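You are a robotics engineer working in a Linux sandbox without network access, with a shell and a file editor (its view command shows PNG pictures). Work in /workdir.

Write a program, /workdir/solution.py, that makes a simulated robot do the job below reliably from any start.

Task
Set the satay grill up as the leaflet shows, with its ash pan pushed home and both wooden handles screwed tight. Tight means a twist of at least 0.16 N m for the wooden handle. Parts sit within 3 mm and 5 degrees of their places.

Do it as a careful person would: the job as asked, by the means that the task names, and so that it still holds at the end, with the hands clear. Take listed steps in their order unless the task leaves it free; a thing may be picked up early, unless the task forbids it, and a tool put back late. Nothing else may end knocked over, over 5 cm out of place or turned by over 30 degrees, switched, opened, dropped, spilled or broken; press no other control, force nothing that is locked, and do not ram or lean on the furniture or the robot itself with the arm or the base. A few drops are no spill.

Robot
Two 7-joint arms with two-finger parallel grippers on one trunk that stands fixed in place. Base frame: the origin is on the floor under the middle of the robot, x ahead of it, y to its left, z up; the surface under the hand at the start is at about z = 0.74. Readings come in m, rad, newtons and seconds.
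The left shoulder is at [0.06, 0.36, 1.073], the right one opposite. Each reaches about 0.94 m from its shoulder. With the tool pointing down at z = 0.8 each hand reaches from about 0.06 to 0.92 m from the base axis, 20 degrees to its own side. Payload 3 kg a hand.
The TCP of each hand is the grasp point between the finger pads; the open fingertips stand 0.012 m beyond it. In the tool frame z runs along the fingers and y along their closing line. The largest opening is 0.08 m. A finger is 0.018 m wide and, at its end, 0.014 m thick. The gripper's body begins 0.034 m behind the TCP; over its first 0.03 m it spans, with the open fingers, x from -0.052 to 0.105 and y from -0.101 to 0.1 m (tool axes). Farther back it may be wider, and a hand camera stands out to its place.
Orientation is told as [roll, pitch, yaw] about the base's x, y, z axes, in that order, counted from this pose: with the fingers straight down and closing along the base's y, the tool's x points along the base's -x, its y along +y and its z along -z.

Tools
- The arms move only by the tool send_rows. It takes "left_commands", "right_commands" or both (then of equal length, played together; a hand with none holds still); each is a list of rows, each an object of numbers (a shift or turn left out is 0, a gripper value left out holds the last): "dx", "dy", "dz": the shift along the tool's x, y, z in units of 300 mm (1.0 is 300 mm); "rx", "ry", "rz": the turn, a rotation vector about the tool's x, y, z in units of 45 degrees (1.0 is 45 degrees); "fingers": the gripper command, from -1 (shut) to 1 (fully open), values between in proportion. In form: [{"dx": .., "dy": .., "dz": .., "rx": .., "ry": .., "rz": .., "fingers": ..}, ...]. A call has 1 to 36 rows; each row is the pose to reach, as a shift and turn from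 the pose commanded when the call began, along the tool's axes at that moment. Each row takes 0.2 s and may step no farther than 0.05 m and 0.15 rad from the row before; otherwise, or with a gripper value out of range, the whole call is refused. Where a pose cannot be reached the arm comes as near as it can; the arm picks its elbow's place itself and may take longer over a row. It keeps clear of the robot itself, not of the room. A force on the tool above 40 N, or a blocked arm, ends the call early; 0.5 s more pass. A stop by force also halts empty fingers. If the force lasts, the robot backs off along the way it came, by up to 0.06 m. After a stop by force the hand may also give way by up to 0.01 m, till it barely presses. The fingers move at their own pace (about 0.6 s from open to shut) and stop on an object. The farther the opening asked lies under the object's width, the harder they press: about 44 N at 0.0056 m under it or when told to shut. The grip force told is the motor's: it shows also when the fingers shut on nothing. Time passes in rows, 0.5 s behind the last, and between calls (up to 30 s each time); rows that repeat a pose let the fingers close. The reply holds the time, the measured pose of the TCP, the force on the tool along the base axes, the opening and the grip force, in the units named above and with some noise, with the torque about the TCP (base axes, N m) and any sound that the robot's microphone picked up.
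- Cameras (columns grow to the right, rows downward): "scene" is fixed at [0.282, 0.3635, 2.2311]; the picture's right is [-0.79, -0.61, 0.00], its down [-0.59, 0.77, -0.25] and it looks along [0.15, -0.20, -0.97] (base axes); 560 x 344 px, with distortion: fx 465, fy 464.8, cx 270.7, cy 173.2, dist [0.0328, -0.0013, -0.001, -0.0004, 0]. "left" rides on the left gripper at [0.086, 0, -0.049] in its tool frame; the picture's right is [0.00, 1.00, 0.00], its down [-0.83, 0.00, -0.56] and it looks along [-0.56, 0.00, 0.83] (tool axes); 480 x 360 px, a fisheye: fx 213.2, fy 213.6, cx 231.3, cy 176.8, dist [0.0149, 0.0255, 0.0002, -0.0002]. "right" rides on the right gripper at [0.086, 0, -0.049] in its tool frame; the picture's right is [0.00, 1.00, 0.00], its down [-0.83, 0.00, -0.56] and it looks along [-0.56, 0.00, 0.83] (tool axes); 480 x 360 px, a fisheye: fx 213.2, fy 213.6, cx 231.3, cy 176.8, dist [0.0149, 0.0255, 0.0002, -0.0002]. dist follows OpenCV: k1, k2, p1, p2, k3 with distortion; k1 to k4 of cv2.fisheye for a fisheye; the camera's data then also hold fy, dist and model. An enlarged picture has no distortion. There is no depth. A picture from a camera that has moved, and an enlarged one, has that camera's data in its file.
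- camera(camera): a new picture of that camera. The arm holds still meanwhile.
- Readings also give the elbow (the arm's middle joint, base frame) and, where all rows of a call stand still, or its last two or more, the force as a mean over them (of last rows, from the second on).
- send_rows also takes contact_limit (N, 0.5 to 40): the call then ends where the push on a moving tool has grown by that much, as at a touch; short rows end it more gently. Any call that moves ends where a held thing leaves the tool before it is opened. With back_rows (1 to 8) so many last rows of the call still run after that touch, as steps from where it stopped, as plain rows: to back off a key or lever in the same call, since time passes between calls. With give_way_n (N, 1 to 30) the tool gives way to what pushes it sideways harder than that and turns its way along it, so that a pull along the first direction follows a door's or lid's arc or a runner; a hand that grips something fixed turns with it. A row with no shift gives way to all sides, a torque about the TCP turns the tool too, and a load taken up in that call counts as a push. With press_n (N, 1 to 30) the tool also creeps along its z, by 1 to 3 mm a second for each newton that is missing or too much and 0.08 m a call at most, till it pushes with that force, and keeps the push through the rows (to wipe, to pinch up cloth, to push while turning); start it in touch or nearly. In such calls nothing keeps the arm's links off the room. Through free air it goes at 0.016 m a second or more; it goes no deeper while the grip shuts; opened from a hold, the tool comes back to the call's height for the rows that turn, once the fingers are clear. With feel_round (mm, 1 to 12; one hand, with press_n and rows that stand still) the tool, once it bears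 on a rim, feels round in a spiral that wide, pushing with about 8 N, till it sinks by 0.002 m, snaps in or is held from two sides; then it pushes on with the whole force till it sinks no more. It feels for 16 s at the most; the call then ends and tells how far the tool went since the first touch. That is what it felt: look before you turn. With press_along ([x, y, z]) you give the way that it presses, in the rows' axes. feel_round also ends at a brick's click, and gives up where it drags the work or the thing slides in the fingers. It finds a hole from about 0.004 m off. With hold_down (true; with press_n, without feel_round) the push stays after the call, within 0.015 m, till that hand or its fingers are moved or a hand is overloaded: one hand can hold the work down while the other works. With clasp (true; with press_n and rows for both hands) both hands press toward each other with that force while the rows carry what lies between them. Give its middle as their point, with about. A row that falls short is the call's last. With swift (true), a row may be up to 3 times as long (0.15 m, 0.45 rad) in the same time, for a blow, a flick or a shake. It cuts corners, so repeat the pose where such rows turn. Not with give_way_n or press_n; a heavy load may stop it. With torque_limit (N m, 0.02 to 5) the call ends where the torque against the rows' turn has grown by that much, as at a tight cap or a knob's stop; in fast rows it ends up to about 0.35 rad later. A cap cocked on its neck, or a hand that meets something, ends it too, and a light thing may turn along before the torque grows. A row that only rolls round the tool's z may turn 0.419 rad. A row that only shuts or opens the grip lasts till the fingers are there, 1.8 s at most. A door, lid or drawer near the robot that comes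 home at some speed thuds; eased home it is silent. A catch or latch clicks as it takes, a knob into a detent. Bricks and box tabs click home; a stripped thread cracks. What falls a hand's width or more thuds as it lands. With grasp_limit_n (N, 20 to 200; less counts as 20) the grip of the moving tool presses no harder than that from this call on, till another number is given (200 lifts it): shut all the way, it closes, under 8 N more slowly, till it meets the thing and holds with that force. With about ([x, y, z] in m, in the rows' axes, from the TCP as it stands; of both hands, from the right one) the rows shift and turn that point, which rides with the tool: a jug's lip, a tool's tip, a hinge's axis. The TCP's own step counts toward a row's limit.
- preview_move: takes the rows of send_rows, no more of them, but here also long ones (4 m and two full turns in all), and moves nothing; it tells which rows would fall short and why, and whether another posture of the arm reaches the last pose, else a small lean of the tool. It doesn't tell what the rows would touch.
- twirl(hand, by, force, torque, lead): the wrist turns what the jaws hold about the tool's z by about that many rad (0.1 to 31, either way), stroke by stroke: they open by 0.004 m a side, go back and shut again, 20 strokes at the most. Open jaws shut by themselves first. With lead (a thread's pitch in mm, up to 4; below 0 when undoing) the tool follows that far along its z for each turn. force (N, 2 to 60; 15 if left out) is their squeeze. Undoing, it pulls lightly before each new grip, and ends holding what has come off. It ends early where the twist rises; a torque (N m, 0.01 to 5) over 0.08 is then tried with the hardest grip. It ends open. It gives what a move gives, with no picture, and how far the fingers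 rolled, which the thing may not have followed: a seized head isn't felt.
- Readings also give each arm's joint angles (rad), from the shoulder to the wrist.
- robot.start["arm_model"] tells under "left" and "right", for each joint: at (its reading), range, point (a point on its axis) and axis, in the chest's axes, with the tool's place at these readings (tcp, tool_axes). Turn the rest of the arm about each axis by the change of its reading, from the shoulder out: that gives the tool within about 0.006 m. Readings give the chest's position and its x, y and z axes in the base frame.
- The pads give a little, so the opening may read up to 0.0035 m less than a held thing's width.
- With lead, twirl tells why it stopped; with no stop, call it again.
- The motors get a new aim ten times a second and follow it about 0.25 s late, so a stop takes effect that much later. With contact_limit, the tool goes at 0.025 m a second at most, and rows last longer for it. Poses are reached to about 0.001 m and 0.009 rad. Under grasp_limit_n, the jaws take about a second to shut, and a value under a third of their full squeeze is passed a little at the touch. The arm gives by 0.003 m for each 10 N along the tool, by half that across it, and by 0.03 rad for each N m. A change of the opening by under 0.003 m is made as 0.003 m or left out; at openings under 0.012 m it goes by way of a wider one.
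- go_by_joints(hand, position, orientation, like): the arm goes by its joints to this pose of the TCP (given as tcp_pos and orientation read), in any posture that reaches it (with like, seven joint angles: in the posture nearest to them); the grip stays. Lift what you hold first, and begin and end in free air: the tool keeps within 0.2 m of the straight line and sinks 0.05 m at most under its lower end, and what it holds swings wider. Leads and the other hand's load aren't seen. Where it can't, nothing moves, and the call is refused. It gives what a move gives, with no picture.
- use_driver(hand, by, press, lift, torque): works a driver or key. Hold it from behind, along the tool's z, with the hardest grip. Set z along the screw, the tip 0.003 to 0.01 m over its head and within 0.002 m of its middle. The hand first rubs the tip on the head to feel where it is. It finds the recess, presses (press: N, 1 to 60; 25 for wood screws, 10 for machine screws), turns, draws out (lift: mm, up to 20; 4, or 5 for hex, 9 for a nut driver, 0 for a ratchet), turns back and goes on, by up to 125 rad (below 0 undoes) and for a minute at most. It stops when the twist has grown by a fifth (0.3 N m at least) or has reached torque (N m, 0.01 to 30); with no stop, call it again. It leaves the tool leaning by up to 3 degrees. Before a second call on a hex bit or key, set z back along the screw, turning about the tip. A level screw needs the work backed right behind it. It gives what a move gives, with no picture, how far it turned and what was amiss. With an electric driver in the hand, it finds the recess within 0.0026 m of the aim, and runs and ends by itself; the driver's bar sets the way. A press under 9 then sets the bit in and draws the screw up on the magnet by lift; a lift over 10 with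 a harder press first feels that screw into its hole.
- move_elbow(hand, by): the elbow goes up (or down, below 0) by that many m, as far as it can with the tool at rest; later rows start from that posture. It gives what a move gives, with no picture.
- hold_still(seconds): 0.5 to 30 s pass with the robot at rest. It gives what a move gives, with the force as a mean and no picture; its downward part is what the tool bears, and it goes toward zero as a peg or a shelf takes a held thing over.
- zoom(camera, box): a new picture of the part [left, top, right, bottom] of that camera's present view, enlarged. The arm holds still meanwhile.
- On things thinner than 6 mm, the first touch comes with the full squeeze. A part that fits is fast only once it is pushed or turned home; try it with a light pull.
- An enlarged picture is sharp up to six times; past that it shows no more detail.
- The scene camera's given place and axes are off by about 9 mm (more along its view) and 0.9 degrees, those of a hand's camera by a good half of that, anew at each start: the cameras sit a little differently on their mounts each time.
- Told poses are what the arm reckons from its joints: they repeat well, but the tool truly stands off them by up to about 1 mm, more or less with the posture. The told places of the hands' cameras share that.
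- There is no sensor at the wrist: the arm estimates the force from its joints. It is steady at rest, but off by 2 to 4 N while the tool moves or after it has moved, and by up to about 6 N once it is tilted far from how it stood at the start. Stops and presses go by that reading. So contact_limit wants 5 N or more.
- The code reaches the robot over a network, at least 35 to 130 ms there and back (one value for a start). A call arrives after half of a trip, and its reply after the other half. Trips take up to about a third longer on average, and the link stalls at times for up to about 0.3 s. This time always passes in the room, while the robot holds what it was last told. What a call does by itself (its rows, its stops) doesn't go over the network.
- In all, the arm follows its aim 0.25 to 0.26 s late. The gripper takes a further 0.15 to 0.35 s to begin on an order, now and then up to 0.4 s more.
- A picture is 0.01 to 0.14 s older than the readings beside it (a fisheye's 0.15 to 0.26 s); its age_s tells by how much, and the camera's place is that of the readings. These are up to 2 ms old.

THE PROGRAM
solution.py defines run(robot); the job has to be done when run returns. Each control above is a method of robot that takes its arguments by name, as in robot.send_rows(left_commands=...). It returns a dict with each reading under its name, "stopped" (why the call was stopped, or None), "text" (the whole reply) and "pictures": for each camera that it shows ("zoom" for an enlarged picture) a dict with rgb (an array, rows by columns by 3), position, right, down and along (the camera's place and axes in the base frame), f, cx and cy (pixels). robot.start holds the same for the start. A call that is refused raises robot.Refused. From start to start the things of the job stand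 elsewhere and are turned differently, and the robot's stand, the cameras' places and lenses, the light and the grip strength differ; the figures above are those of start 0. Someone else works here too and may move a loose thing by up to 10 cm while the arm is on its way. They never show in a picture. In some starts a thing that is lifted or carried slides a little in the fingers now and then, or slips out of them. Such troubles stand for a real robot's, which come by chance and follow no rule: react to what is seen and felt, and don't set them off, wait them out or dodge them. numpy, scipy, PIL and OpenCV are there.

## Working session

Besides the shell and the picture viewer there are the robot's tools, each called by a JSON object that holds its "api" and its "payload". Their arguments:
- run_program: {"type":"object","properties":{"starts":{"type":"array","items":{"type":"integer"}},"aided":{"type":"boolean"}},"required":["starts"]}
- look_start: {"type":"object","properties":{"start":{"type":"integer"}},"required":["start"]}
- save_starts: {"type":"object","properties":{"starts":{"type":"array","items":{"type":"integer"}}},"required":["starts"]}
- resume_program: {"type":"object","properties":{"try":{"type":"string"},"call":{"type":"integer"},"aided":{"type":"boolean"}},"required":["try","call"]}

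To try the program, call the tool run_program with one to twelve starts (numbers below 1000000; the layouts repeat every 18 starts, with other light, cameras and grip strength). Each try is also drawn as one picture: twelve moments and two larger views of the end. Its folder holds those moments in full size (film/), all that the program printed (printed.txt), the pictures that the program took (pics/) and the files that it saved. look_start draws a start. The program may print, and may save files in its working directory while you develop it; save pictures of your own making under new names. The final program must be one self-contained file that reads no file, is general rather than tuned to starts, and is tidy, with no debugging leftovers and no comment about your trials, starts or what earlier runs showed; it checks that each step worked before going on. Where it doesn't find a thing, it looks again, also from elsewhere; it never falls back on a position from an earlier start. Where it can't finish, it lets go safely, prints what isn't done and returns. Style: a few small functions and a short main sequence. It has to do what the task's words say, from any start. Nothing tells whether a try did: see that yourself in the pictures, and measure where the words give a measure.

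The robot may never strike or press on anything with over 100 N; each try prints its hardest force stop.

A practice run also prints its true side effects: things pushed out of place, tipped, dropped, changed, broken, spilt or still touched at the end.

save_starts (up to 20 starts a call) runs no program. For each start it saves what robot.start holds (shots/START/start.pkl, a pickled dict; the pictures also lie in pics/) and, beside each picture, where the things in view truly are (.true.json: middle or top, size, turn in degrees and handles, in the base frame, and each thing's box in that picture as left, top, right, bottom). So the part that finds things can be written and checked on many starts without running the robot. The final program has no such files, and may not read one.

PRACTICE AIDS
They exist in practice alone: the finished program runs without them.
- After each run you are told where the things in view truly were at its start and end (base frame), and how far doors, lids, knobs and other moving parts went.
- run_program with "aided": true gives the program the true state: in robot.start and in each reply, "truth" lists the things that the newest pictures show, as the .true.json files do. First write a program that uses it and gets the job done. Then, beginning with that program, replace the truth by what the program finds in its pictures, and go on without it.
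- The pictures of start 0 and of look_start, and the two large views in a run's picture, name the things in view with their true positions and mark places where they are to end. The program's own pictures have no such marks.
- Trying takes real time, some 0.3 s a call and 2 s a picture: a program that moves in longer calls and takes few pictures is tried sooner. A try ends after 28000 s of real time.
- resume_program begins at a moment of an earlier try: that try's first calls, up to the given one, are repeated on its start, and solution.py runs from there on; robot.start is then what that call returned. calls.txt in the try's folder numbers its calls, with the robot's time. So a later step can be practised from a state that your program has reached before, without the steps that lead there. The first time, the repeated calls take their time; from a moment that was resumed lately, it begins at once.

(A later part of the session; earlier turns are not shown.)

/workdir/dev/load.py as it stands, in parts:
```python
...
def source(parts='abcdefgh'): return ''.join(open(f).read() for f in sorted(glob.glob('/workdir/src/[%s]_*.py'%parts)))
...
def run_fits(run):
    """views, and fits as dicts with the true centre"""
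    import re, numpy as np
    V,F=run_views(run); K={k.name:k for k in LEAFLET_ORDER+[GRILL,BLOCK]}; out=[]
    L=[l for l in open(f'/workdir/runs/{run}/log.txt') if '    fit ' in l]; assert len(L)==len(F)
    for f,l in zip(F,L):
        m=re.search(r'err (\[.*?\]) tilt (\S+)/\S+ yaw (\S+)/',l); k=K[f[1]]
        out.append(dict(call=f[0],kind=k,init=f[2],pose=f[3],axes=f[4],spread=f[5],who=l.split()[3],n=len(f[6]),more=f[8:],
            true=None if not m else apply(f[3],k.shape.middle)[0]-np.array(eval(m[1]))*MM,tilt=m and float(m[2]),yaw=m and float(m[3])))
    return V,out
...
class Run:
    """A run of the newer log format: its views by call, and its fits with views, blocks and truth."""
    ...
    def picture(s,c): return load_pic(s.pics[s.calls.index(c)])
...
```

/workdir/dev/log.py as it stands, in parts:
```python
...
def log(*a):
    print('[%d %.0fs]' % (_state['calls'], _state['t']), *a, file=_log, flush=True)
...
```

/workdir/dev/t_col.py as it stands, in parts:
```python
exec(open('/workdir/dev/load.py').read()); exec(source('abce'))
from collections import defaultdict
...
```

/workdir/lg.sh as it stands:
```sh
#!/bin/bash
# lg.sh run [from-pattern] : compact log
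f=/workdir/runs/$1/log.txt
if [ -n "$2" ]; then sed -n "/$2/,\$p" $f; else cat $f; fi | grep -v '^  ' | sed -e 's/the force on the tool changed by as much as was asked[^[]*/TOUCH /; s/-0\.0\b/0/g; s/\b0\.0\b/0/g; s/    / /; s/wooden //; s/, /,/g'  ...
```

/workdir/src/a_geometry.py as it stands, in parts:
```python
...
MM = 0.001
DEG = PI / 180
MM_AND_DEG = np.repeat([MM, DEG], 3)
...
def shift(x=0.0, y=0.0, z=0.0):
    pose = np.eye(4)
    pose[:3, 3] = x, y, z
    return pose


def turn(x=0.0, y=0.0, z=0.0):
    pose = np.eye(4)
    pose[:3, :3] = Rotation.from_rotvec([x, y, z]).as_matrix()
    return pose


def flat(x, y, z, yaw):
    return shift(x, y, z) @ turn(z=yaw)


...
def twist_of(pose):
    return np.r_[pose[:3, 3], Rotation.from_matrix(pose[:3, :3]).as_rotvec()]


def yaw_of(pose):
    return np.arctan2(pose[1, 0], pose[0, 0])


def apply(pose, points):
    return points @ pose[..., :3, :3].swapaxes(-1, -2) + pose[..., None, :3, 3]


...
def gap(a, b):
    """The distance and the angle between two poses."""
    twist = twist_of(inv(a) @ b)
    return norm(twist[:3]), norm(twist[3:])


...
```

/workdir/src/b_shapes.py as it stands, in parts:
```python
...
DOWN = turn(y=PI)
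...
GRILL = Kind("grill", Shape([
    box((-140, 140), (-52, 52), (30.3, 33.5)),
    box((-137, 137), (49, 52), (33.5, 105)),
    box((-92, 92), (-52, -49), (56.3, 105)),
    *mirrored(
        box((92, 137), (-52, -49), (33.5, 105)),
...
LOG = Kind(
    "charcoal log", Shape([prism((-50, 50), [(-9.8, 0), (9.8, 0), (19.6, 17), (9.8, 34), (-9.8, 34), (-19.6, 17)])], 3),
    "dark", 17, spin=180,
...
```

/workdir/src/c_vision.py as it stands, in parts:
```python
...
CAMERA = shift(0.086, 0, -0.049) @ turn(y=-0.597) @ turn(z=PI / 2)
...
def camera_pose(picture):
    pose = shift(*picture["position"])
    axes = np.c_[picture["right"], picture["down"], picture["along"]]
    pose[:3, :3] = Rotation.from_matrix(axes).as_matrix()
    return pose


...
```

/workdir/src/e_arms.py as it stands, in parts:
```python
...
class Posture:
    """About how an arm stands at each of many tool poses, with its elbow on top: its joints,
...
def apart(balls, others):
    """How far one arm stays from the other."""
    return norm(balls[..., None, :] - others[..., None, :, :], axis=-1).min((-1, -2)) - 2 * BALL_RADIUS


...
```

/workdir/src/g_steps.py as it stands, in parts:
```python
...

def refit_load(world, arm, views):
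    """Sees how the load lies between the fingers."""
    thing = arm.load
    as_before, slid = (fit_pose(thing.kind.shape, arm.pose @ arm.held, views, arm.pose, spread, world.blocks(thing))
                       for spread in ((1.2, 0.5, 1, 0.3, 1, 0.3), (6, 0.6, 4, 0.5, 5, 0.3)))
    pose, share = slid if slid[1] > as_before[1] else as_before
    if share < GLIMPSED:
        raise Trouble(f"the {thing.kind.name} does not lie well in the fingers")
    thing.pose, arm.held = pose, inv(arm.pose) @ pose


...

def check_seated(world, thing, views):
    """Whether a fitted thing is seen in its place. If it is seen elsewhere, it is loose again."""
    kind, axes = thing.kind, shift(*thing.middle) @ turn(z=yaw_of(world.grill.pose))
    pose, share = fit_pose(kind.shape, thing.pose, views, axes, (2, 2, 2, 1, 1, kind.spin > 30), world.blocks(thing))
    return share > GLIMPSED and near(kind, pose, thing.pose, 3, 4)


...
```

```bash
cd /workdir; cat > /tmp/s2.py <<'EOF'
exec(open('/workdir/dev/load.py').read()); exec(source('abcdefg'))
import re
np.set_printoptions(suppress=True,linewidth=200)
rows=[]
for run in sys.argv[2:]:
    R=Run(run); G=None
    L=open(R.d+'/log.txt').read()
    pushes={int(m[1])+3 for m in re.finditer(r'\[(\d+) \d+s\] PUSH_HOME',L)}
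    stops={int(m[1])+2:m[2] for m in re.finditer(r'\[(\d+) \d+s\]    send_rows \{.contact_limit.: 1\d\} stopped in row (\d+)',L)}
    for i,f in enumerate(R.fits):
        if f['kind'] is GRILL: G=f['pose']; Gt=f['true']; gy=f['yaw']
        if f['kind'].name.split()[-1] in sys.argv[1].split(',') and ((f['who']=='refit_load' and f['call'] in pushes) or f['who']=='check_seated'):
            if f['who']=='refit_load' and R.fits[i+1]['q']>f['q']: f=R.fits[i+1]
            k=f['kind']; w=inv(G)@f['pose']
            S=min((s@p for s in k.seats for p in k.spins),key=lambda S:sum(gap(S,w)))
            e=twist_of(inv(shift(*apply(S,k.shape.middle)[0]))@w@inv(S)@shift(*apply(S,k.shape.middle)[0]))/MM_AND_DEG
            tr=''
            if f['true'] is not None and Gt is not None: tr=((turn(z=-yaw_of(G))[:3,:3]@(f['true']-Gt)+GRILL.shape.middle-apply(S,k.shape.middle)[0])/MM).round(1).tolist()
            rows.append((k.name,'%s %s %d %s q%.2f %s true %s tilt %s %s'%(k.name.split()[-1],run[-2:],f['call'],f['who'][:5],f['q'],e.round(1).tolist(),tr,f['tilt'],'T'+stops[f['call']] if f['call'] in stops else '')))
for r in sorted(rows,key=lambda r:r[0]): print(r[1].replace(', ',',').replace('-0.0','0').replace('0.0,','0,'))
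EOF
python /tmp/s2.py log,bar $(cd runs; ls -d 018_*)
```

```text
log 37 209 refit q0.68 [0.4,0.1,1.3,0.2,-0.1,-0.1] true [-0.2,-1.0,1.0] tilt 0.0 
log 37 213 check q0.66 [-0.4,0.3,0.9,0,0,0.0] true [-1.2,-0.9,1.0] tilt 0.0 
log 37 230 wide q0.47 [0.4,0.8,1.5,0.1,0.1,0.1] true [0.3,0.7,1.0] tilt 0.0 
log 37 234 check q0.57 [0.4,1.2,1.1,0,0.1,0.1] true [0.3,0.8,1.0] tilt 0.0 
log 40 321 wide q0.58 [3.3,1.4,1.7,-0.1,-0.4,-0.2] true [0.4,1.4,2.0] tilt 4.0 
log 40 334 wide q0.61 [4.2,0.2,1.8,-0.4,0,-0.4] true [1.1,0.3,1.0] tilt 2.0 
log 40 347 wide q0.58 [3.7,-0.6,1.5,-0.1,-0.1,-0.4] true [-0.1,-0.6,1.0] tilt 1.0 
log 40 400 wide q0.54 [3.3,-0.1,1.4,-0.2,-0.2,0.2] true [0.2,0.5,1.0] tilt 0.0 
log 40 412 refit q0.57 [0,-0.3,1.2,0,-0.2,-0.3] true [0.2,0.5,1.1] tilt 0.0 
log 40 416 check q0.68 [0.4,-0.2,0.8,-0.1,0.2,-0.1] true [0.2,0.4,1.0] tilt 0.0 
log 40 435 refit q0.49 [0.5,0.3,1.2,-0.2,-0.4,0.0] true [-0.6,0.6,1.0] tilt 0.0 
log 40 439 check q0.63 [0.3,0.3,0.8,0.1,0.1,0.1] true [0.4,0.5,1.0] tilt 0.0 
log 41 270 refit q0.60 [0.7,0.3,1.3,0.1,0.3,0.1] true [1.1,0.2,1.0] tilt 0.0 
log 41 274 check q0.58 [0.3,0.4,0.9,-0.1,0.3,0.2] true [1.2,0.1,1.0] tilt 0.0 
log 41 362 refit q0.71 [0,0.4,1.1,0.1,-0.1,-0.1] true [1.0,-0.4,0.9] tilt 0.0 
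log 41 366 check q0.69 [0.6,0.6,0.9,0,-0.2,-0.2] true [1.2,0.7,1.0] tilt 0.0 
log 42 181 wide q0.67 [1.2,0,1.4,-0.3,-0.1,-0.3] true [-0.6,0.1,1.0] tilt 0.0 
log 42 185 check q0.77 [-0.5,0.2,1.1,-0.1,0.2,-0.2] true [-0.5,0,1.0] tilt 0.0 
log 42 250 wide q0.64 [-0.6,0.1,1.4,-0.2,0,0.0] true [0.3,0.1,1.0] tilt 1.0 
log 42 254 check q0.76 [-0.4,0.2,1.0,0,0,0.0] true [0.3,0.2,1.0] tilt 0.0 
log 43 234 wide q0.73 [1.9,0.5,1.5,0.2,0.1,0.2] true [0.3,0.5,1.0] tilt 0.0 T15
log 43 238 check q0.78 [-0.1,0.6,1.0,0,0.2,0.4] true [0.2,0.5,1.0] tilt 0.0 
log 43 258 wide q0.44 [1.0,0.4,2.4,0,0,-0.2] true [0.1,0.4,1.0] tilt 3.0 T15
log 43 262 check q0.72 [-0.1,-0.1,0.9,-0.2,0.1,-0.2] true [0.2,-0.7,0.9] tilt 0.0 
log 45 181 wide q0.55 [-1.4,0.3,1.3,0,0,0.2] true [-0.2,0,1.1] tilt 0.0 T15
log 45 185 check q0.61 [0,0.5,0.9,-0.1,0.1,0.2] true [-0.3,0,1.0] tilt 0.0 
log 45 201 refit q0.70 [-0.3,0.1,1.5,-0.1,0.3,-0.1] true [-1.5,0.1,1.0] tilt 0.0 
log 45 205 check q0.77 [-1.2,0.2,0.9,-0.2,0.2,0.1] true [-1.6,0.2,1.0] tilt 0.0 
bar 37 259 refit q0.90 [0.1,0.2,0.4,0.3,0,0] true [-1.2,-0.4,0] tilt 0.0 
bar 37 263 check q0.97 [0.9,0.1,-0.1,1.3,-0.1,-0.2] true [-1.1,-0.3,0.0] tilt 0.0 
bar 37 291 refit q0.96 [-0.6,0.1,0.5,0.3,-0.2,0.1] true [-0.1,-0.7,0] tilt 0.0 
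bar 37 295 check q0.95 [-1.2,0.1,0,1.0,0.1,0.1] true [-0.1,-0.7,0.0] tilt 0.0 
bar 40 460 refit q0.89 [0,0.4,0,0.3,-0.1,-0.2] true [0.1,0.5,0] tilt 0.0 
bar 40 464 check q0.97 [0.3,0.3,0,0.2,-0.2,0.0] true [0,0.5,0.0] tilt 0.0 
bar 41 411 refit q0.96 [-0.6,-0.2,0,0.3,-0.1,0] true [-0.8,-0.7,0.0] tilt 0.0 
bar 41 415 check q0.97 [-0.2,-0.3,-0.1,1.0,0,-0.2] true [-0.8,-0.7,0] tilt 0.0 
bar 41 438 refit q0.95 [-0.5,-0.4,0.8,0,-0.2,-0.2] true [-1.6,0.2,0] tilt 0.0 
bar 41 442 check q0.98 [-0.1,0,-0.5,0.7,0,-0.3] true [-1.6,0.2,0.1] tilt 0.0 
bar 42 275 refit q0.98 [-0.7,0,0.3,0.4,0,0] true [-0.9,-0.6,0.0] tilt 0.0 
bar 42 279 check q0.98 [0,0,0.1,0.7,0,-0.2] true [-0.9,-0.6,0.0] tilt 0.0 
bar 42 304 wide q0.95 [2.0,0.2,0.5,0.5,0,0.1] true [0.7,-0.2,0.0] tilt 0.0 
bar 42 308 check q0.96 [1.0,0.3,0.3,1.0,0,0.2] true [0.6,-0.1,-0.1] tilt 0.0 
bar 43 286 refit q0.94 [-0.6,-0.3,0.3,0.3,0,0.1] true [0.2,-0.5,0] tilt 0.0 
bar 43 290 check q0.98 [-1.2,-0.6,0.2,0.7,0.1,0.0] true [0.2,-0.5,-0.1] tilt 0.0 
bar 43 312 refit q0.91 [-0.1,0.1,0.2,0.2,0,0.2] true [-0.6,0.1,0.0] tilt 0.0 
bar 43 316 check q0.95 [-0.8,0.2,0,0.8,0.1,0.2] true [-0.6,0.2,0.0] tilt 0.0 
bar 45 223 wide q0.97 [0,0.4,0.3,0,0,0.1] true [-1.0,0.4,0.0] tilt 0.0 T8
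bar 45 227 check q0.98 [0.3,0.3,0.1,0.9,0,-0.1] true [-0.9,0.4,0.0] tilt 0.0 
bar 45 250 refit q0.94 [0.1,-0.7,0.7,0,-0.2,0.0] true [-0.9,-0.1,0.1] tilt 0.0 
bar 45 254 check q0.96 [-0.4,-0.5,0.2,0.7,0,-0.1] true [-0.8,0,0] tilt 0.0 
```

```bash
cd /workdir; python - <<'EOF'
import pickle
d=pickle.load(open('shots/0/start.pkl','rb'))
for h in ('left','right'):
    m=d['arm_model'][h]
    print(h,[ (j['range']) for j in (m['joints'] if 'joints' in m else m)] if isinstance(m,(list,dict)) else m)
EOF
./lg.sh 018_start41 "710s. PICK" 190 | sed '/SURVEY/,$d' | grep -v "side grill\| wide " | sed 's/charcoal //; s/fit //' | head; ./lg.sh 018_start43 "" 190 | sed '/PICK hand/,$d' | cut -c1-200 | head -20; sed -n 275,292p runs/018_start41/calls.txt | tr '\n' ';'
```

```text
[274 710s] PICK log left grasp [1] from [0.621,0.244,0.74] to [0.738,-0.036,0.804] seat
[277 714s] refit log q 0.83 chg [0,-1.3,0,0,0,0] err [-0.3,-0.3,0] tilt 0/0 yaw -80.0/-79.8
[281 718s] refit log q 0.84 chg [-0.1,-0.2,0,0,0,0] err [-0.4,-0.5,0] tilt 0/0 yaw -80.0/-79.8
[285 724s] refit_load log q 0.74 chg [-0.1,0,-0.3,0,0.2,-0.3] err [-0.1,-0.6,0.8] tilt 0/0.4 yaw -79.0/-79.4
[285 724s] FIT_IN
[286 727s] send_rows {}  left hand out of reach,approached as far as the arm can: row 12 (row 12: joint 1 at its end (1 is at the shoulder); short by 0.009 m and 0 rad) [([0.7,-1.4,-2.3],0.0
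[286 727s] TROUBLE in fit_in the left hand did not get where it was sent (None)
[286 727s] LET_GO
[288 733s] send_rows {'contact_limit': 10} stopped in row 9 (left hand): TOUCH [([2.2,-0.3,1.0],0.0381)]
[0 0s] START 15:20:37 vm 2 /workdir/runs/018_start43
[0 0s] SURVEY
[28 68s]   found [('grill',''),('grate',''),('pan',''),('log',''),('log',''),('pot',''),('lid',''),('handle',''),('handle',''),('bar',''),('bar',''),('block',''),('shield','')] [[-3.8,-4.0,-
[28 68s] CARRY_GRILL
[34 111s] fit refit grill q 0.69 chg [0.3,-0.7,0,0,0,0] err [0.7,-0.8,0] tilt 0/0 yaw 89.0/89.1
[47 140s] send_rows {}  left hand out of reach,approached as far as the arm can: row 5 (row 5: the arm would meet the other arm; short by 0.003 m and 0 rad) [([1.3,-0.8,1.2],0.014)]
[50 141s] fit refit grill q 0.72 chg [-0.3,-0.5,0,0,0,0.1] err [0.1,1.0,0] tilt 0/0 yaw -165.0/-164.9
[50 141s] CARRY_GRILL
[58 167s] send_rows {}  right hand out of reach,approached as far as the arm can: row 16 (row 16: the arm would meet the other arm; short by 0.012 m and 0.017 rad) [([0.7,-0.9,-0.5],0.0139)]
[60 167s] fit refit grill q 0.60 chg [0.6,0.9,0,0,0,-0.5] err [0.6,1.9,0] tilt 0/0 yaw -165.0/-165.4
[76 197s] fit refit grill q 0.70 chg [0.9,0.1,0,0,0,0.4] err [-0.2,1.3,0] tilt 0/0 yaw -100.0/-99.6
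275 711.0 s send_rows;276 714.2 s send_rows;277 714.3 s camera;278 715.7 s send_rows;279 716.6 s send_rows;280 717.6 s send_rows;281 717.6 s camera;282 720.0 s send_rows;283 721.8 s send_rows;284 723.5 s send_rows;285 723.6 s camera;286 726.7 s send_rows;287 730.5 s send_rows;288 732.9 s send_rows;289 734.4 s send_rows;290 735.1 s send_rows;291 738.7 s send_rows;292 739.6 s send_rows;Traceback (most recent call last):
  File "<stdin>", line 5, in <module>
TypeError: string indices must be integers, not 'str'
```

```bash
cd /workdir; python - <<'EOF'
import pickle
d=pickle.load(open('shots/0/start.pkl','rb'))
for h in ('left','right'):
    m=d['arm_model'][h]; print(h, {k:(v if not isinstance(v,(list,dict)) else type(v)) for k,v in m.items()})
    for k,v in m.items():
        if isinstance(v,list) and isinstance(v[0],dict): print([(j['at'],j['range'],j['axis']) for j in v])
        elif isinstance(v,dict): print(k,v)
EOF
cat dev/t_ik.py | head -60
```

```text
left {'at': <class 'list'>, 'range': <class 'list'>, 'point': <class 'list'>, 'axis': <class 'list'>, 'slides': <class 'list'>, 'tcp': <class 'list'>, 'tool_axes': <class 'list'>}
right {'at': <class 'list'>, 'range': <class 'list'>, 'point': <class 'list'>, 'axis': <class 'list'>, 'slides': <class 'list'>, 'tcp': <class 'list'>, 'tool_axes': <class 'list'>}
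exec(open('/workdir/dev/load.py').read()); t=time.time(); exec(source('abce')); print(time.time()-t)
print(CAMERA.round(3), len(hand_shape(40).cloud), len(GRILL.cloud),len(GRILL.points))
class R: pass
for s in range(4):
    r=R(); r.start=pickle.load(open(f'/workdir/shots/{s}/start.pkl','rb')); L=Link(r)
    for n,sd in (('left',1),('right',-1)):
        a=Arm(L,n,sd); P=a.posture([a.pose]); print(P.joints.round(2),a.reading('joint angles'),P.slack, (twist_of(inv(a.pose@CAMERA)@camera_pose(a.lens))*1000).round(1))
# check against the arm model
def fk(m,q):
    T=np.eye(4)
    for i in range(7):
        p=np.array(m['point'][i]); T=T@shift(*p)@turn(*(np.array(m['axis'][i])*(q[i]-m['at'][i])))@shift(*-p)
    M=shift(*m['tcp']); M[:3,:3]=np.array(m['tool_axes']).T; return shift(z=1.073)@T@M
rng=np.random.default_rng(0)
for n,sd in (('left',1),('right',-1)):
    T=np.array([flat(rng.uniform(.4,.9),sd*rng.uniform(-.2,.6),rng.uniform(.76,1.1),rng.uniform(-PI,PI))@DOWN@turn(y=rng.uniform(-1.2,1.2)) for _ in range(2000)])
    t=time.time(); P=Posture(sd,T); print(time.time()-t,(P.slack>0).mean())
    E=np.array([gap(fk(r.start['arm_model'][n],q),M) for q,M,s in zip(P.joints,T,P.slack) if s>0]); print(E.max(0),E.mean(0))
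    for q,M,s in zip(P.joints,T,P.slack):
        if s>0 and gap(fk(r.start['arm_model'][n],q),M)[0]>0.01: print(q,M.round(2),s)
```

```bash
cd /workdir; python - <<'EOF'
import pickle
d=pickle.load(open('shots/0/start.pkl','rb'))
for h in ('left','right'):
    m=d['arm_model'][h]; print(h, m['at'],m['range'],m['axis'],m['point'])
EOF
cat > /tmp/j1.py <<'EOF'
exec(open('/workdir/dev/load.py').read()); exec(source('abcdefg'))
import json
R=Run('018_start41'); np.set_printoptions(suppress=True,precision=2,linewidth=200)
for c in R.calls:
    if 255<c<287:
        p=R.picture(c); T=camera_pose(p)@inv(CAMERA)
        if R.pics[R.calls.index(c)].endswith('left.png'): print(c,T[:3,3],round(yaw_of(T@DOWN)/DEG),Posture(1,T[None]).joints, [k for k in p if 'joint' in k])
T=flat(0.738,-0.036,0.88,yaw_of(T@DOWN))@DOWN; P=Posture(1,T[None]); print(P.joints,P.slack,P.span)
EOF
python /tmp/j1.py
```

```text
left [0.08622, -0.12811, 0.05585, 2.12337, 0.00768, 1.14616, 0.13945] [[-2.86234, 2.86234], [-1.72788, 1.72788], [-2.86234, 2.86234], [0.10472, 3.03687], [-2.86234, 2.86234], [-0.57596, 3.12414], [-3.64774, 2.07694]] [[0.0, 0.0, -1.0], [0.0861, 0.9963, 0.0], [0.1273, -0.011, -0.9918], [0.1411, 0.99, 0.0071], [-0.9025, 0.1256, 0.412], [0.1379, 0.9904, 0.0001], [-0.0001, -0.0001, 1.0]] [[0.06, 0.36, 0.0], [0.06, 0.36, 0.0], [0.0198, 0.3635, 0.3134], [0.1008, 0.3519, 0.3239], [0.4809, 0.2983, 0.2409], [0.4809, 0.2983, 0.2409], [0.5681, 0.2862, 0.1339]]
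right [0.22951, 0.06056, 0.0857, 2.0162, -0.00576, 1.06448, 0.318] [[-2.86234, 2.86234], [-1.72788, 1.72788], [-2.86234, 2.86234], [0.10472, 3.03687], [-2.86234, 2.86234], [-0.57596, 3.12414], [-3.64774, 2.07694]] [[0.0, 0.0, 1.0], [-0.2276, 0.9738, 0.0], [0.0589, 0.0138, 0.9982], [-0.3099, 0.9508, 0.0052], [0.831, 0.2735, -0.4844], [-0.3125, 0.9499, 0.0001], [0.0005, 0.0003, -1.0]] [[0.06, -0.36, 0.0], [0.06, -0.36, 0.0], [0.0786, -0.3556, 0.3154], [0.1569, -0.3301, 0.3104], [0.5141, -0.2131, 0.1966], [0.5141, -0.2131, 0.1966], [0.5978, -0.1855, 0.0896]]
256 [0.54 0.25 0.83] -79 [[ 0.23  0.3   0.    2.43  0.    0.42 -1.15]] []
258 [0.54 0.25 0.79] -79 [[ 0.23  0.38  0.    2.41  0.    0.35 -1.16]] []
262 [0.54 0.25 0.79] -79 [[ 0.23  0.38  0.    2.41 -0.    0.34 -1.15]] []
264 [0.71 0.1  0.88] -80 [[ 0.37  0.68  0.    1.58  0.    0.88 -1.02]] []
269 [0.71 0.1  0.83] -80 [[ 0.37  0.77  0.    1.56 -0.    0.81 -1.02]] []
273 [0.71 0.1  0.89] -80 [[ 0.37  0.68  0.    1.56  0.01  0.9  -1.03]] []
277 [0.62 0.26 0.82] -80 [[ 0.17  0.45  0.    2.16 -0.    0.53 -1.22]] []
281 [0.62 0.26 0.79] -80 [[ 0.17  0.52  0.    2.14  0.    0.48 -1.22]] []
285 [0.62 0.26 0.8 ] -80 [[ 0.17  0.52  0.    2.15 -0.    0.48 -1.21]] []
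[[ 0.53  1.02  0.    0.97  0.    1.15 -0.86]] [0.29] [0.7]
```

```bash
cd /workdir; cat > /tmp/j2.py <<'EOF'
exec(open('/workdir/dev/load.py').read()); exec(source('abcdefg'))
np.set_printoptions(suppress=True,precision=3,linewidth=200)
for run in sorted(glob.glob('runs/018_*')):
  R=Run(run[5:])
  for f in R.fits:
    if f['kind'] is GRILL and f['who']=='refit':
        L,Rr=f['tools']; out=[]
        for dl,dr in ((0,0),(-0.06,-0.06),(-0.06,0),(0,-0.06),(-0.06,-0.025)):
            out.append(apart(Posture(1,(shift(z=dl)@L)[None]).balls,Posture(-1,(shift(z=dr)@Rr)[None]).balls)[0])
        print(run[-2:],f['call'],np.array(out),L[:3,3],Rr[:3,3],round(yaw_of(L@DOWN)/DEG),round(yaw_of(Rr@DOWN)/DEG),L[2,2].round(2),Rr[2,2].round(2))
EOF
python /tmp/j2.py
```

```text
37 34 [0.064 0.064 0.068 0.068 0.068] [0.754 0.145 0.898] [ 0.648 -0.032  0.898] -91 89 -1.0 -1.0
37 51 [0.064 0.064 0.068 0.068 0.067] [0.729 0.117 0.9  ] [ 0.66  -0.076  0.901] -80 100 -1.0 -1.0
40 34 [0.068 0.068 0.071 0.07  0.071] [0.822 0.222 0.902] [0.733 0.035 0.901] -87 92 -1.0 -1.0
40 51 [0.066 0.066 0.069 0.07  0.069] [0.775 0.245 0.9  ] [0.675 0.065 0.9  ] -90 90 -1.0 -1.0
40 237 [0.059 0.059 0.063 0.07  0.061] [0.774 0.226 0.9  ] [0.673 0.088 0.905] -90 90 -1.0 -0.86
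40 252 [0.062 0.062 0.065 0.073 0.064] [0.792 0.233 0.899] [0.719 0.077 0.903] -80 99 -1.0 -0.86
41 53 [0.04  0.04  0.051 0.052 0.044] [0.837 0.179 0.903] [ 0.802 -0.095  0.902] -7 -7 -0.86 -0.87
41 66 [0.04  0.04  0.051 0.051 0.044] [0.711 0.174 0.903] [ 0.71  -0.102  0.903] 0 0 -0.87 -0.87
41 195 [0.064 0.064 0.069 0.069 0.067] [0.762 0.127 0.901] [ 0.659 -0.053  0.899] -90 90 -1.0 -1.0
41 210 [0.064 0.064 0.067 0.067 0.067] [0.759 0.132 0.899] [ 0.691 -0.061  0.899] -80 100 -1.0 -1.0
41 374 [0.06  0.06  0.064 0.065 0.063] [0.759 0.131 0.901] [ 0.689 -0.058  0.9  ] -80 100 -1.0 -1.0
41 390 [0.064 0.064 0.069 0.069 0.068] [0.746 0.174 0.899] [0.615 0.016 0.901] -100 80 -1.0 -1.0
43 34 [0.062 0.062 0.067 0.067 0.066] [0.768 0.211 0.9  ] [0.663 0.035 0.901] -91 89 -1.0 -1.0
43 50 [0.032 0.032 0.032 0.019 0.029] [0.52  0.075 0.898] [0.721 0.025 0.9  ] 15 -165 -1.0 -1.0
43 60 [0.07  0.07  0.053 0.076 0.065] [0.692 0.122 0.899] [ 0.543 -0.032  0.903] -165 16 -1.0 -1.0
43 76 [0.065 0.065 0.069 0.07  0.069] [0.66  0.207 0.9  ] [0.731 0.013 0.901] -99 80 -1.0 -1.0
```

```bash
cd /workdir; cat > /tmp/n1.py <<'EOF'
exec(open('/workdir/dev/load.py').read()); exec(source('abcdefg'))
np.set_printoptions(suppress=True,precision=1,linewidth=200)
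D={}
for run in sorted(glob.glob('runs/%s_*'%sys.argv[1])):
  R=Run(run[5:]); ge=None
  for f,g in zip(R.fits,R.fits[1:]):
    if f['kind'] is GRILL and f['true'] is not None: ge=(f['call'],apply(f['pose'],GRILL.shape.middle)[0]-f['true'])
    if f['who']=='refit_load' and f['true'] is not None and len(f['poses'])==2:
        e=[norm(apply(x['pose'],x['kind'].shape.middle)[0]-x['true']-ge[1])/MM for x in (f,g)]
        D.setdefault(f['kind'].name,[]).append((*e,f['q'],g['q'],int(run[-2:]),f['call']))
for k,v in D.items():
    v=np.array(v); print(k,len(v),'q min %.2f'%v[:,2:4].max(1).min())
    for t in (-1,0,0.02,0.05,0.1,1):
        e=np.where(v[:,3]>v[:,2]+t,v[:,1],v[:,0]); print('  t',t,'mean %.2f p90 %.2f max %.2f'%(e.mean(),np.percentile(e,90),e.max()),end=';')
    print(); print('  ',[ (round(r[0],1),round(r[1],1),r[2],r[3],int(r[4]),int(r[5])) for r in v.tolist() if abs(r[0]-r[1])>1.5])
EOF
python /tmp/n1.py 018; python /tmp/s2.py pan,grate,handle $(cd runs; ls -d 018_*) | grep -v "refit q\|wide q"
```

```text
wooden handle 13 q min 0.78
  t -1 mean 1.55 p90 2.24 max 2.99;  t 0 mean 1.58 p90 2.24 max 2.99;  t 0.02 mean 1.58 p90 2.29 max 2.99;  t 0.05 mean 1.59 p90 2.29 max 2.91;  t 0.1 mean 1.59 p90 2.29 max 2.91;  t 1 mean 1.59 p90 2.29 max 2.91;
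   []
ash pan 12 q min 0.90
  t -1 mean 0.87 p90 1.36 max 1.58;  t 0 mean 0.87 p90 1.41 max 1.58;  t 0.02 mean 0.87 p90 1.41 max 1.58;  t 0.05 mean 0.87 p90 1.41 max 1.58;  t 0.1 mean 0.87 p90 1.41 max 1.58;  t 1 mean 0.87 p90 1.41 max 1.58;
   []
fire grate 12 q min 0.51
  t -1 mean 2.87 p90 8.72 max 11.63;  t 0 mean 0.94 p90 1.55 max 1.93;  t 0.02 mean 0.95 p90 1.55 max 1.93;  t 0.05 mean 0.95 p90 1.55 max 1.93;  t 0.1 mean 0.95 p90 1.55 max 1.93;  t 1 mean 0.95 p90 1.55 max 1.93;
   [(1.5, 11.6, 0.51, 0.28, 37, 185), (0.4, 3.2, 0.51, 0.38, 41, 249), (0.4, 9.3, 0.52, 0.29, 45, 156)]
charcoal log 38 q min 0.44
  t -1 mean 1.36 p90 3.03 max 3.93;  t 0 mean 1.28 p90 2.14 max 3.93;  t 0.02 mean 1.09 p90 1.52 max 3.28;  t 0.05 mean 0.99 p90 1.36 max 2.35;  t 0.1 mean 0.99 p90 1.36 max 2.35;  t 1 mean 0.99 p90 1.36 max 2.35;
   [(0.4, 2.9, 0.56, 0.58, 40, 321), (1.2, 3.3, 0.56, 0.61, 40, 334), (0.7, 3.9, 0.56, 0.58, 40, 347), (0.8, 3.2, 0.51, 0.54, 40, 400), (0.9, 3.3, 0.57, 0.57, 40, 412)]
skewer bar 31 q min 0.84
  t -1 mean 1.20 p90 1.52 max 7.56;  t 0 mean 1.02 p90 1.52 max 3.10;  t 0.02 mean 1.09 p90 1.93 max 3.10;  t 0.05 mean 1.11 p90 1.93 max 3.10;  t 0.1 mean 1.12 p90 1.93 max 3.10;  t 1 mean 1.12 p90 1.93 max 3.10;
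   [(3.1, 1.4, 0.85, 0.84, 37, 277), (2.5, 0.9, 0.88, 0.89, 37, 282), (0.6, 7.6, 0.88, 0.81, 41, 429)]
wind shield 78 q min 0.83
  t -1 mean 1.32 p90 2.41 max 3.18;  t 0 mean 1.30 p90 2.19 max 3.18;  t 0.02 mean 1.26 p90 2.10 max 2.97;  t 0.05 mean 1.23 p90 2.08 max 2.97;  t 0.1 mean 1.22 p90 2.08 max 2.97;  t 1 mean 1.24 p90 2.08 max 3.96;
   []
pan 37 166 check q0.95 [1.4,-0.4,-0.2,0.3,0,-0.1] true [1.6,-1.3,0.3] tilt 0.0 
pan 40 275 check q0.87 [-1.1,0.1,0.1,-0.3,-0.2,0] true [-1.1,0.3,0.2] tilt 0.0 
pan 41 232 check q0.72 [-0.3,0,-0.4,-0.9,-0.3,-0.1] true [-0.3,0.1,0.2] tilt 0.0 
pan 42 139 check q0.93 [-0.8,-0.1,-0.1,-0.8,0,0.1] true [-1.0,-1.2,0.2] tilt 0.0 
pan 43 189 check q0.92 [-0.7,-0.1,0.2,-0.6,-0.3,0] true [0.3,0,0.3] tilt 0.0 
pan 45 136 check q0.91 [-0.5,0.1,-0.1,-0.7,-0.4,0.0] true [-0.3,-0.1,0.2] tilt 0.0 
grate 37 189 check q0.60 [-0.1,0.8,0.5,0.7,0.4,-0.1] true [0,0,0.7] tilt 0.0 
grate 40 301 check q0.61 [-0.1,0,0.2,1.3,-0.2,-0.6] true [-0.7,0.1,0.8] tilt 0.0 
grate 41 253 check q0.65 [-0.3,0.3,0.2,0.4,0.3,0] true [0.1,0,0.7] tilt 0.0 
grate 42 163 check q0.76 [0.1,0,0.8,0.7,0.1,-0.4] true [1.0,-0.2,0.7] tilt 0.0 
grate 43 215 check q0.70 [-0.4,0.4,1.0,0.2,0.2,-0.1] true [0.1,0.9,0.7] tilt 0.0 
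grate 45 160 check q0.61 [0,0.6,0.6,0.3,0.5,-0.1] true [0,0.8,0.7] tilt 0.0 
handle 37 96 check q0.86 [0.1,0.1,-0.2,0.3,-0.3,0.0] true [-0.2,-0.3,1.0] tilt 0.0 
handle 37 141 check q0.90 [0.2,0,-0.7,-0.1,-0.3,0.0] true [0.3,0.3,1.0] tilt 0.0 
handle 40 154 check q0.77 [0.2,0,-0.2,0.2,-0.2,0.0] true [0.1,-0.5,1.0] tilt 0.0 
handle 40 193 check q0.86 [0.1,0.2,-0.4,0.2,0,0.0] true [0,-1.5,1.1] tilt 0.0 
handle 41 110 check q0.81 [0.3,0.3,-0.4,0.2,0.1,0.0] true [-0.1,0.8,1.0] tilt 0.0 
handle 41 154 check q0.80 [0.3,0.1,-0.7,-0.4,-0.3,0] true [0.2,0.7,0.9] tilt 0.0 
handle 42 70 check q0.79 [0.1,0.1,-0.2,0.1,0,0] true [-0.8,-0.7,1.0] tilt 0.0 
handle 42 117 check q0.84 [-0.1,0.4,-0.5,0.1,-0.2,0.0] true [-0.1,0.7,1.0] tilt 0.0 
handle 43 120 check q0.85 [0,0.1,-0.4,0,0,0.0] true [0,-0.6,0.9] tilt 0.0 
handle 43 166 check q0.85 [0.4,0.1,-0.5,-0.2,-0.3,0] true [0.6,0.2,1.1] tilt 0.0 
handle 45 70 check q0.82 [0.1,0.1,-0.2,0.3,0.2,0.0] true [1.0,-1.2,1.0] tilt 0.0 
handle 45 112 check q0.82 [0,0.2,-0.7,0,-0.4,0] true [-0.7,0.6,1.0] tilt 0.0 
```

```bash
cd /workdir; grep -h -i "sound\|thud\|crack\|click" runs/01[5-8]_*/log.txt | cut -c1-60,150-330 | head; grep -h "held thing" runs/015_*/log.txt | grep send_rows | cut -c1-90; cat > /tmp/sl.py <<'EOF'
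import re,sys,glob
for d in sorted(glob.glob('/workdir/runs/%s_*'%sys.argv[1])):
    L=open(d+'/log.txt').read().split('\n'); T={int(l.split()[0]):float(l.split()[1]) for l in open(d+'/calls.txt') if l[0].isdigit() or l.strip()[0].isdigit()}
    n=sum(' PICK ' in l for l in L); print(d[-11:],n,'picks',end=': ')
    for i,l in enumerate(L):
        if ' PICK ' in l: p=l
        if 'held thing' in l and 'TROUBLE' not in l: 
            c=int(l[1:].split()[0]); c0=int(p[1:].split()[0]); print(' '.join(p.split()[3:5]),'call +%d'%(c-c0),re.search(r'row \d+',l)[0],'%.1fs'%(T[c]-T[c-1]),end='; ')
    print()
EOF
python /tmp/sl.py '01[5-8]'
```

```text
[145 473s]    send_rows {} stopped in row 21 (left hand): th, 0.0)]
[425 927s]    send_rows {} stopped in row 18 (left hand): th 0.0)]
[145 473s]    send_rows {} stopped in row 21 (left hand): the held thing left the tool; th
[115 408s]    send_rows {} stopped in row 9 (right hand): the held thing left the tool; th
/015_start0 6 picks: fire grate call +15 row 21 4.9s; Traceback (most recent call last):
  File "/tmp/sl.py", line 8, in <module>
    c=int(l[1:].split()[0]); c0=int(p[1:].split()[0]); print(' '.join(p.split()[3:5]),'call +%d'%(c-c0),re.search(r'row \d+',l)[0],'%.1fs'%(T[c]-T[c-1]),end='; ')
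ValueError: invalid literal for int() with base 10: 'run_path>.Trouble:'
```

```bash
cd /workdir; sed -i "s/if 'held thing' in l and 'TROUBLE' not in l:/if 'held thing' in l and 'send_rows' in l:/" /tmp/sl.py; python /tmp/sl.py '01[5-8]'; grep -h "^\[425 927s\]\|^\[145 473s\]" runs/01[58]_*/log.txt | cut -c1-330; grep -l "^\[425 927s\]" runs/018*/log.txt
```

```text
/015_start0 6 picks: fire grate call +15 row 21 4.9s; 
015_start12 11 picks: 
015_start14 7 picks: 
/015_start9 8 picks: ash pan call +11 row 9 2.6s; 
016_start13 9 picks: 
016_start14 9 picks: 
017_start14 0 picks: 
018_start37 11 picks: 
018_start40 14 picks: wooden handle call +10 row 4 1.4s; skewer bar call +8 row 6 1.4s; 
018_start41 16 picks: 
018_start42 14 picks: charcoal log call +10 row 5 1.6s; 
018_start43 12 picks: wind shield call +39 row 18 4.3s; 
018_start45 14 picks: 
[145 473s]    send_rows {} stopped in row 21 (left hand): the held thing left the tool; the commanded pose is now the heard: thud [([0.8, -0.3, -0.1], 0.0)]
[145 473s] TROUBLE in let_go the left hand did not get where it was sent (stopped in row 21 (left hand): the held thing left the tool; the commanded pose is now the measured one)
[145 473s] Traceback (most recent call last):
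[145 473s] END
[425 927s]    send_rows {} stopped in row 18 (left hand): the held thing left the tool; the commanded pose is now the heard: thud [([1.5, -0.1, 0.1], 0.0)]
runs/018_start43/log.txt
```

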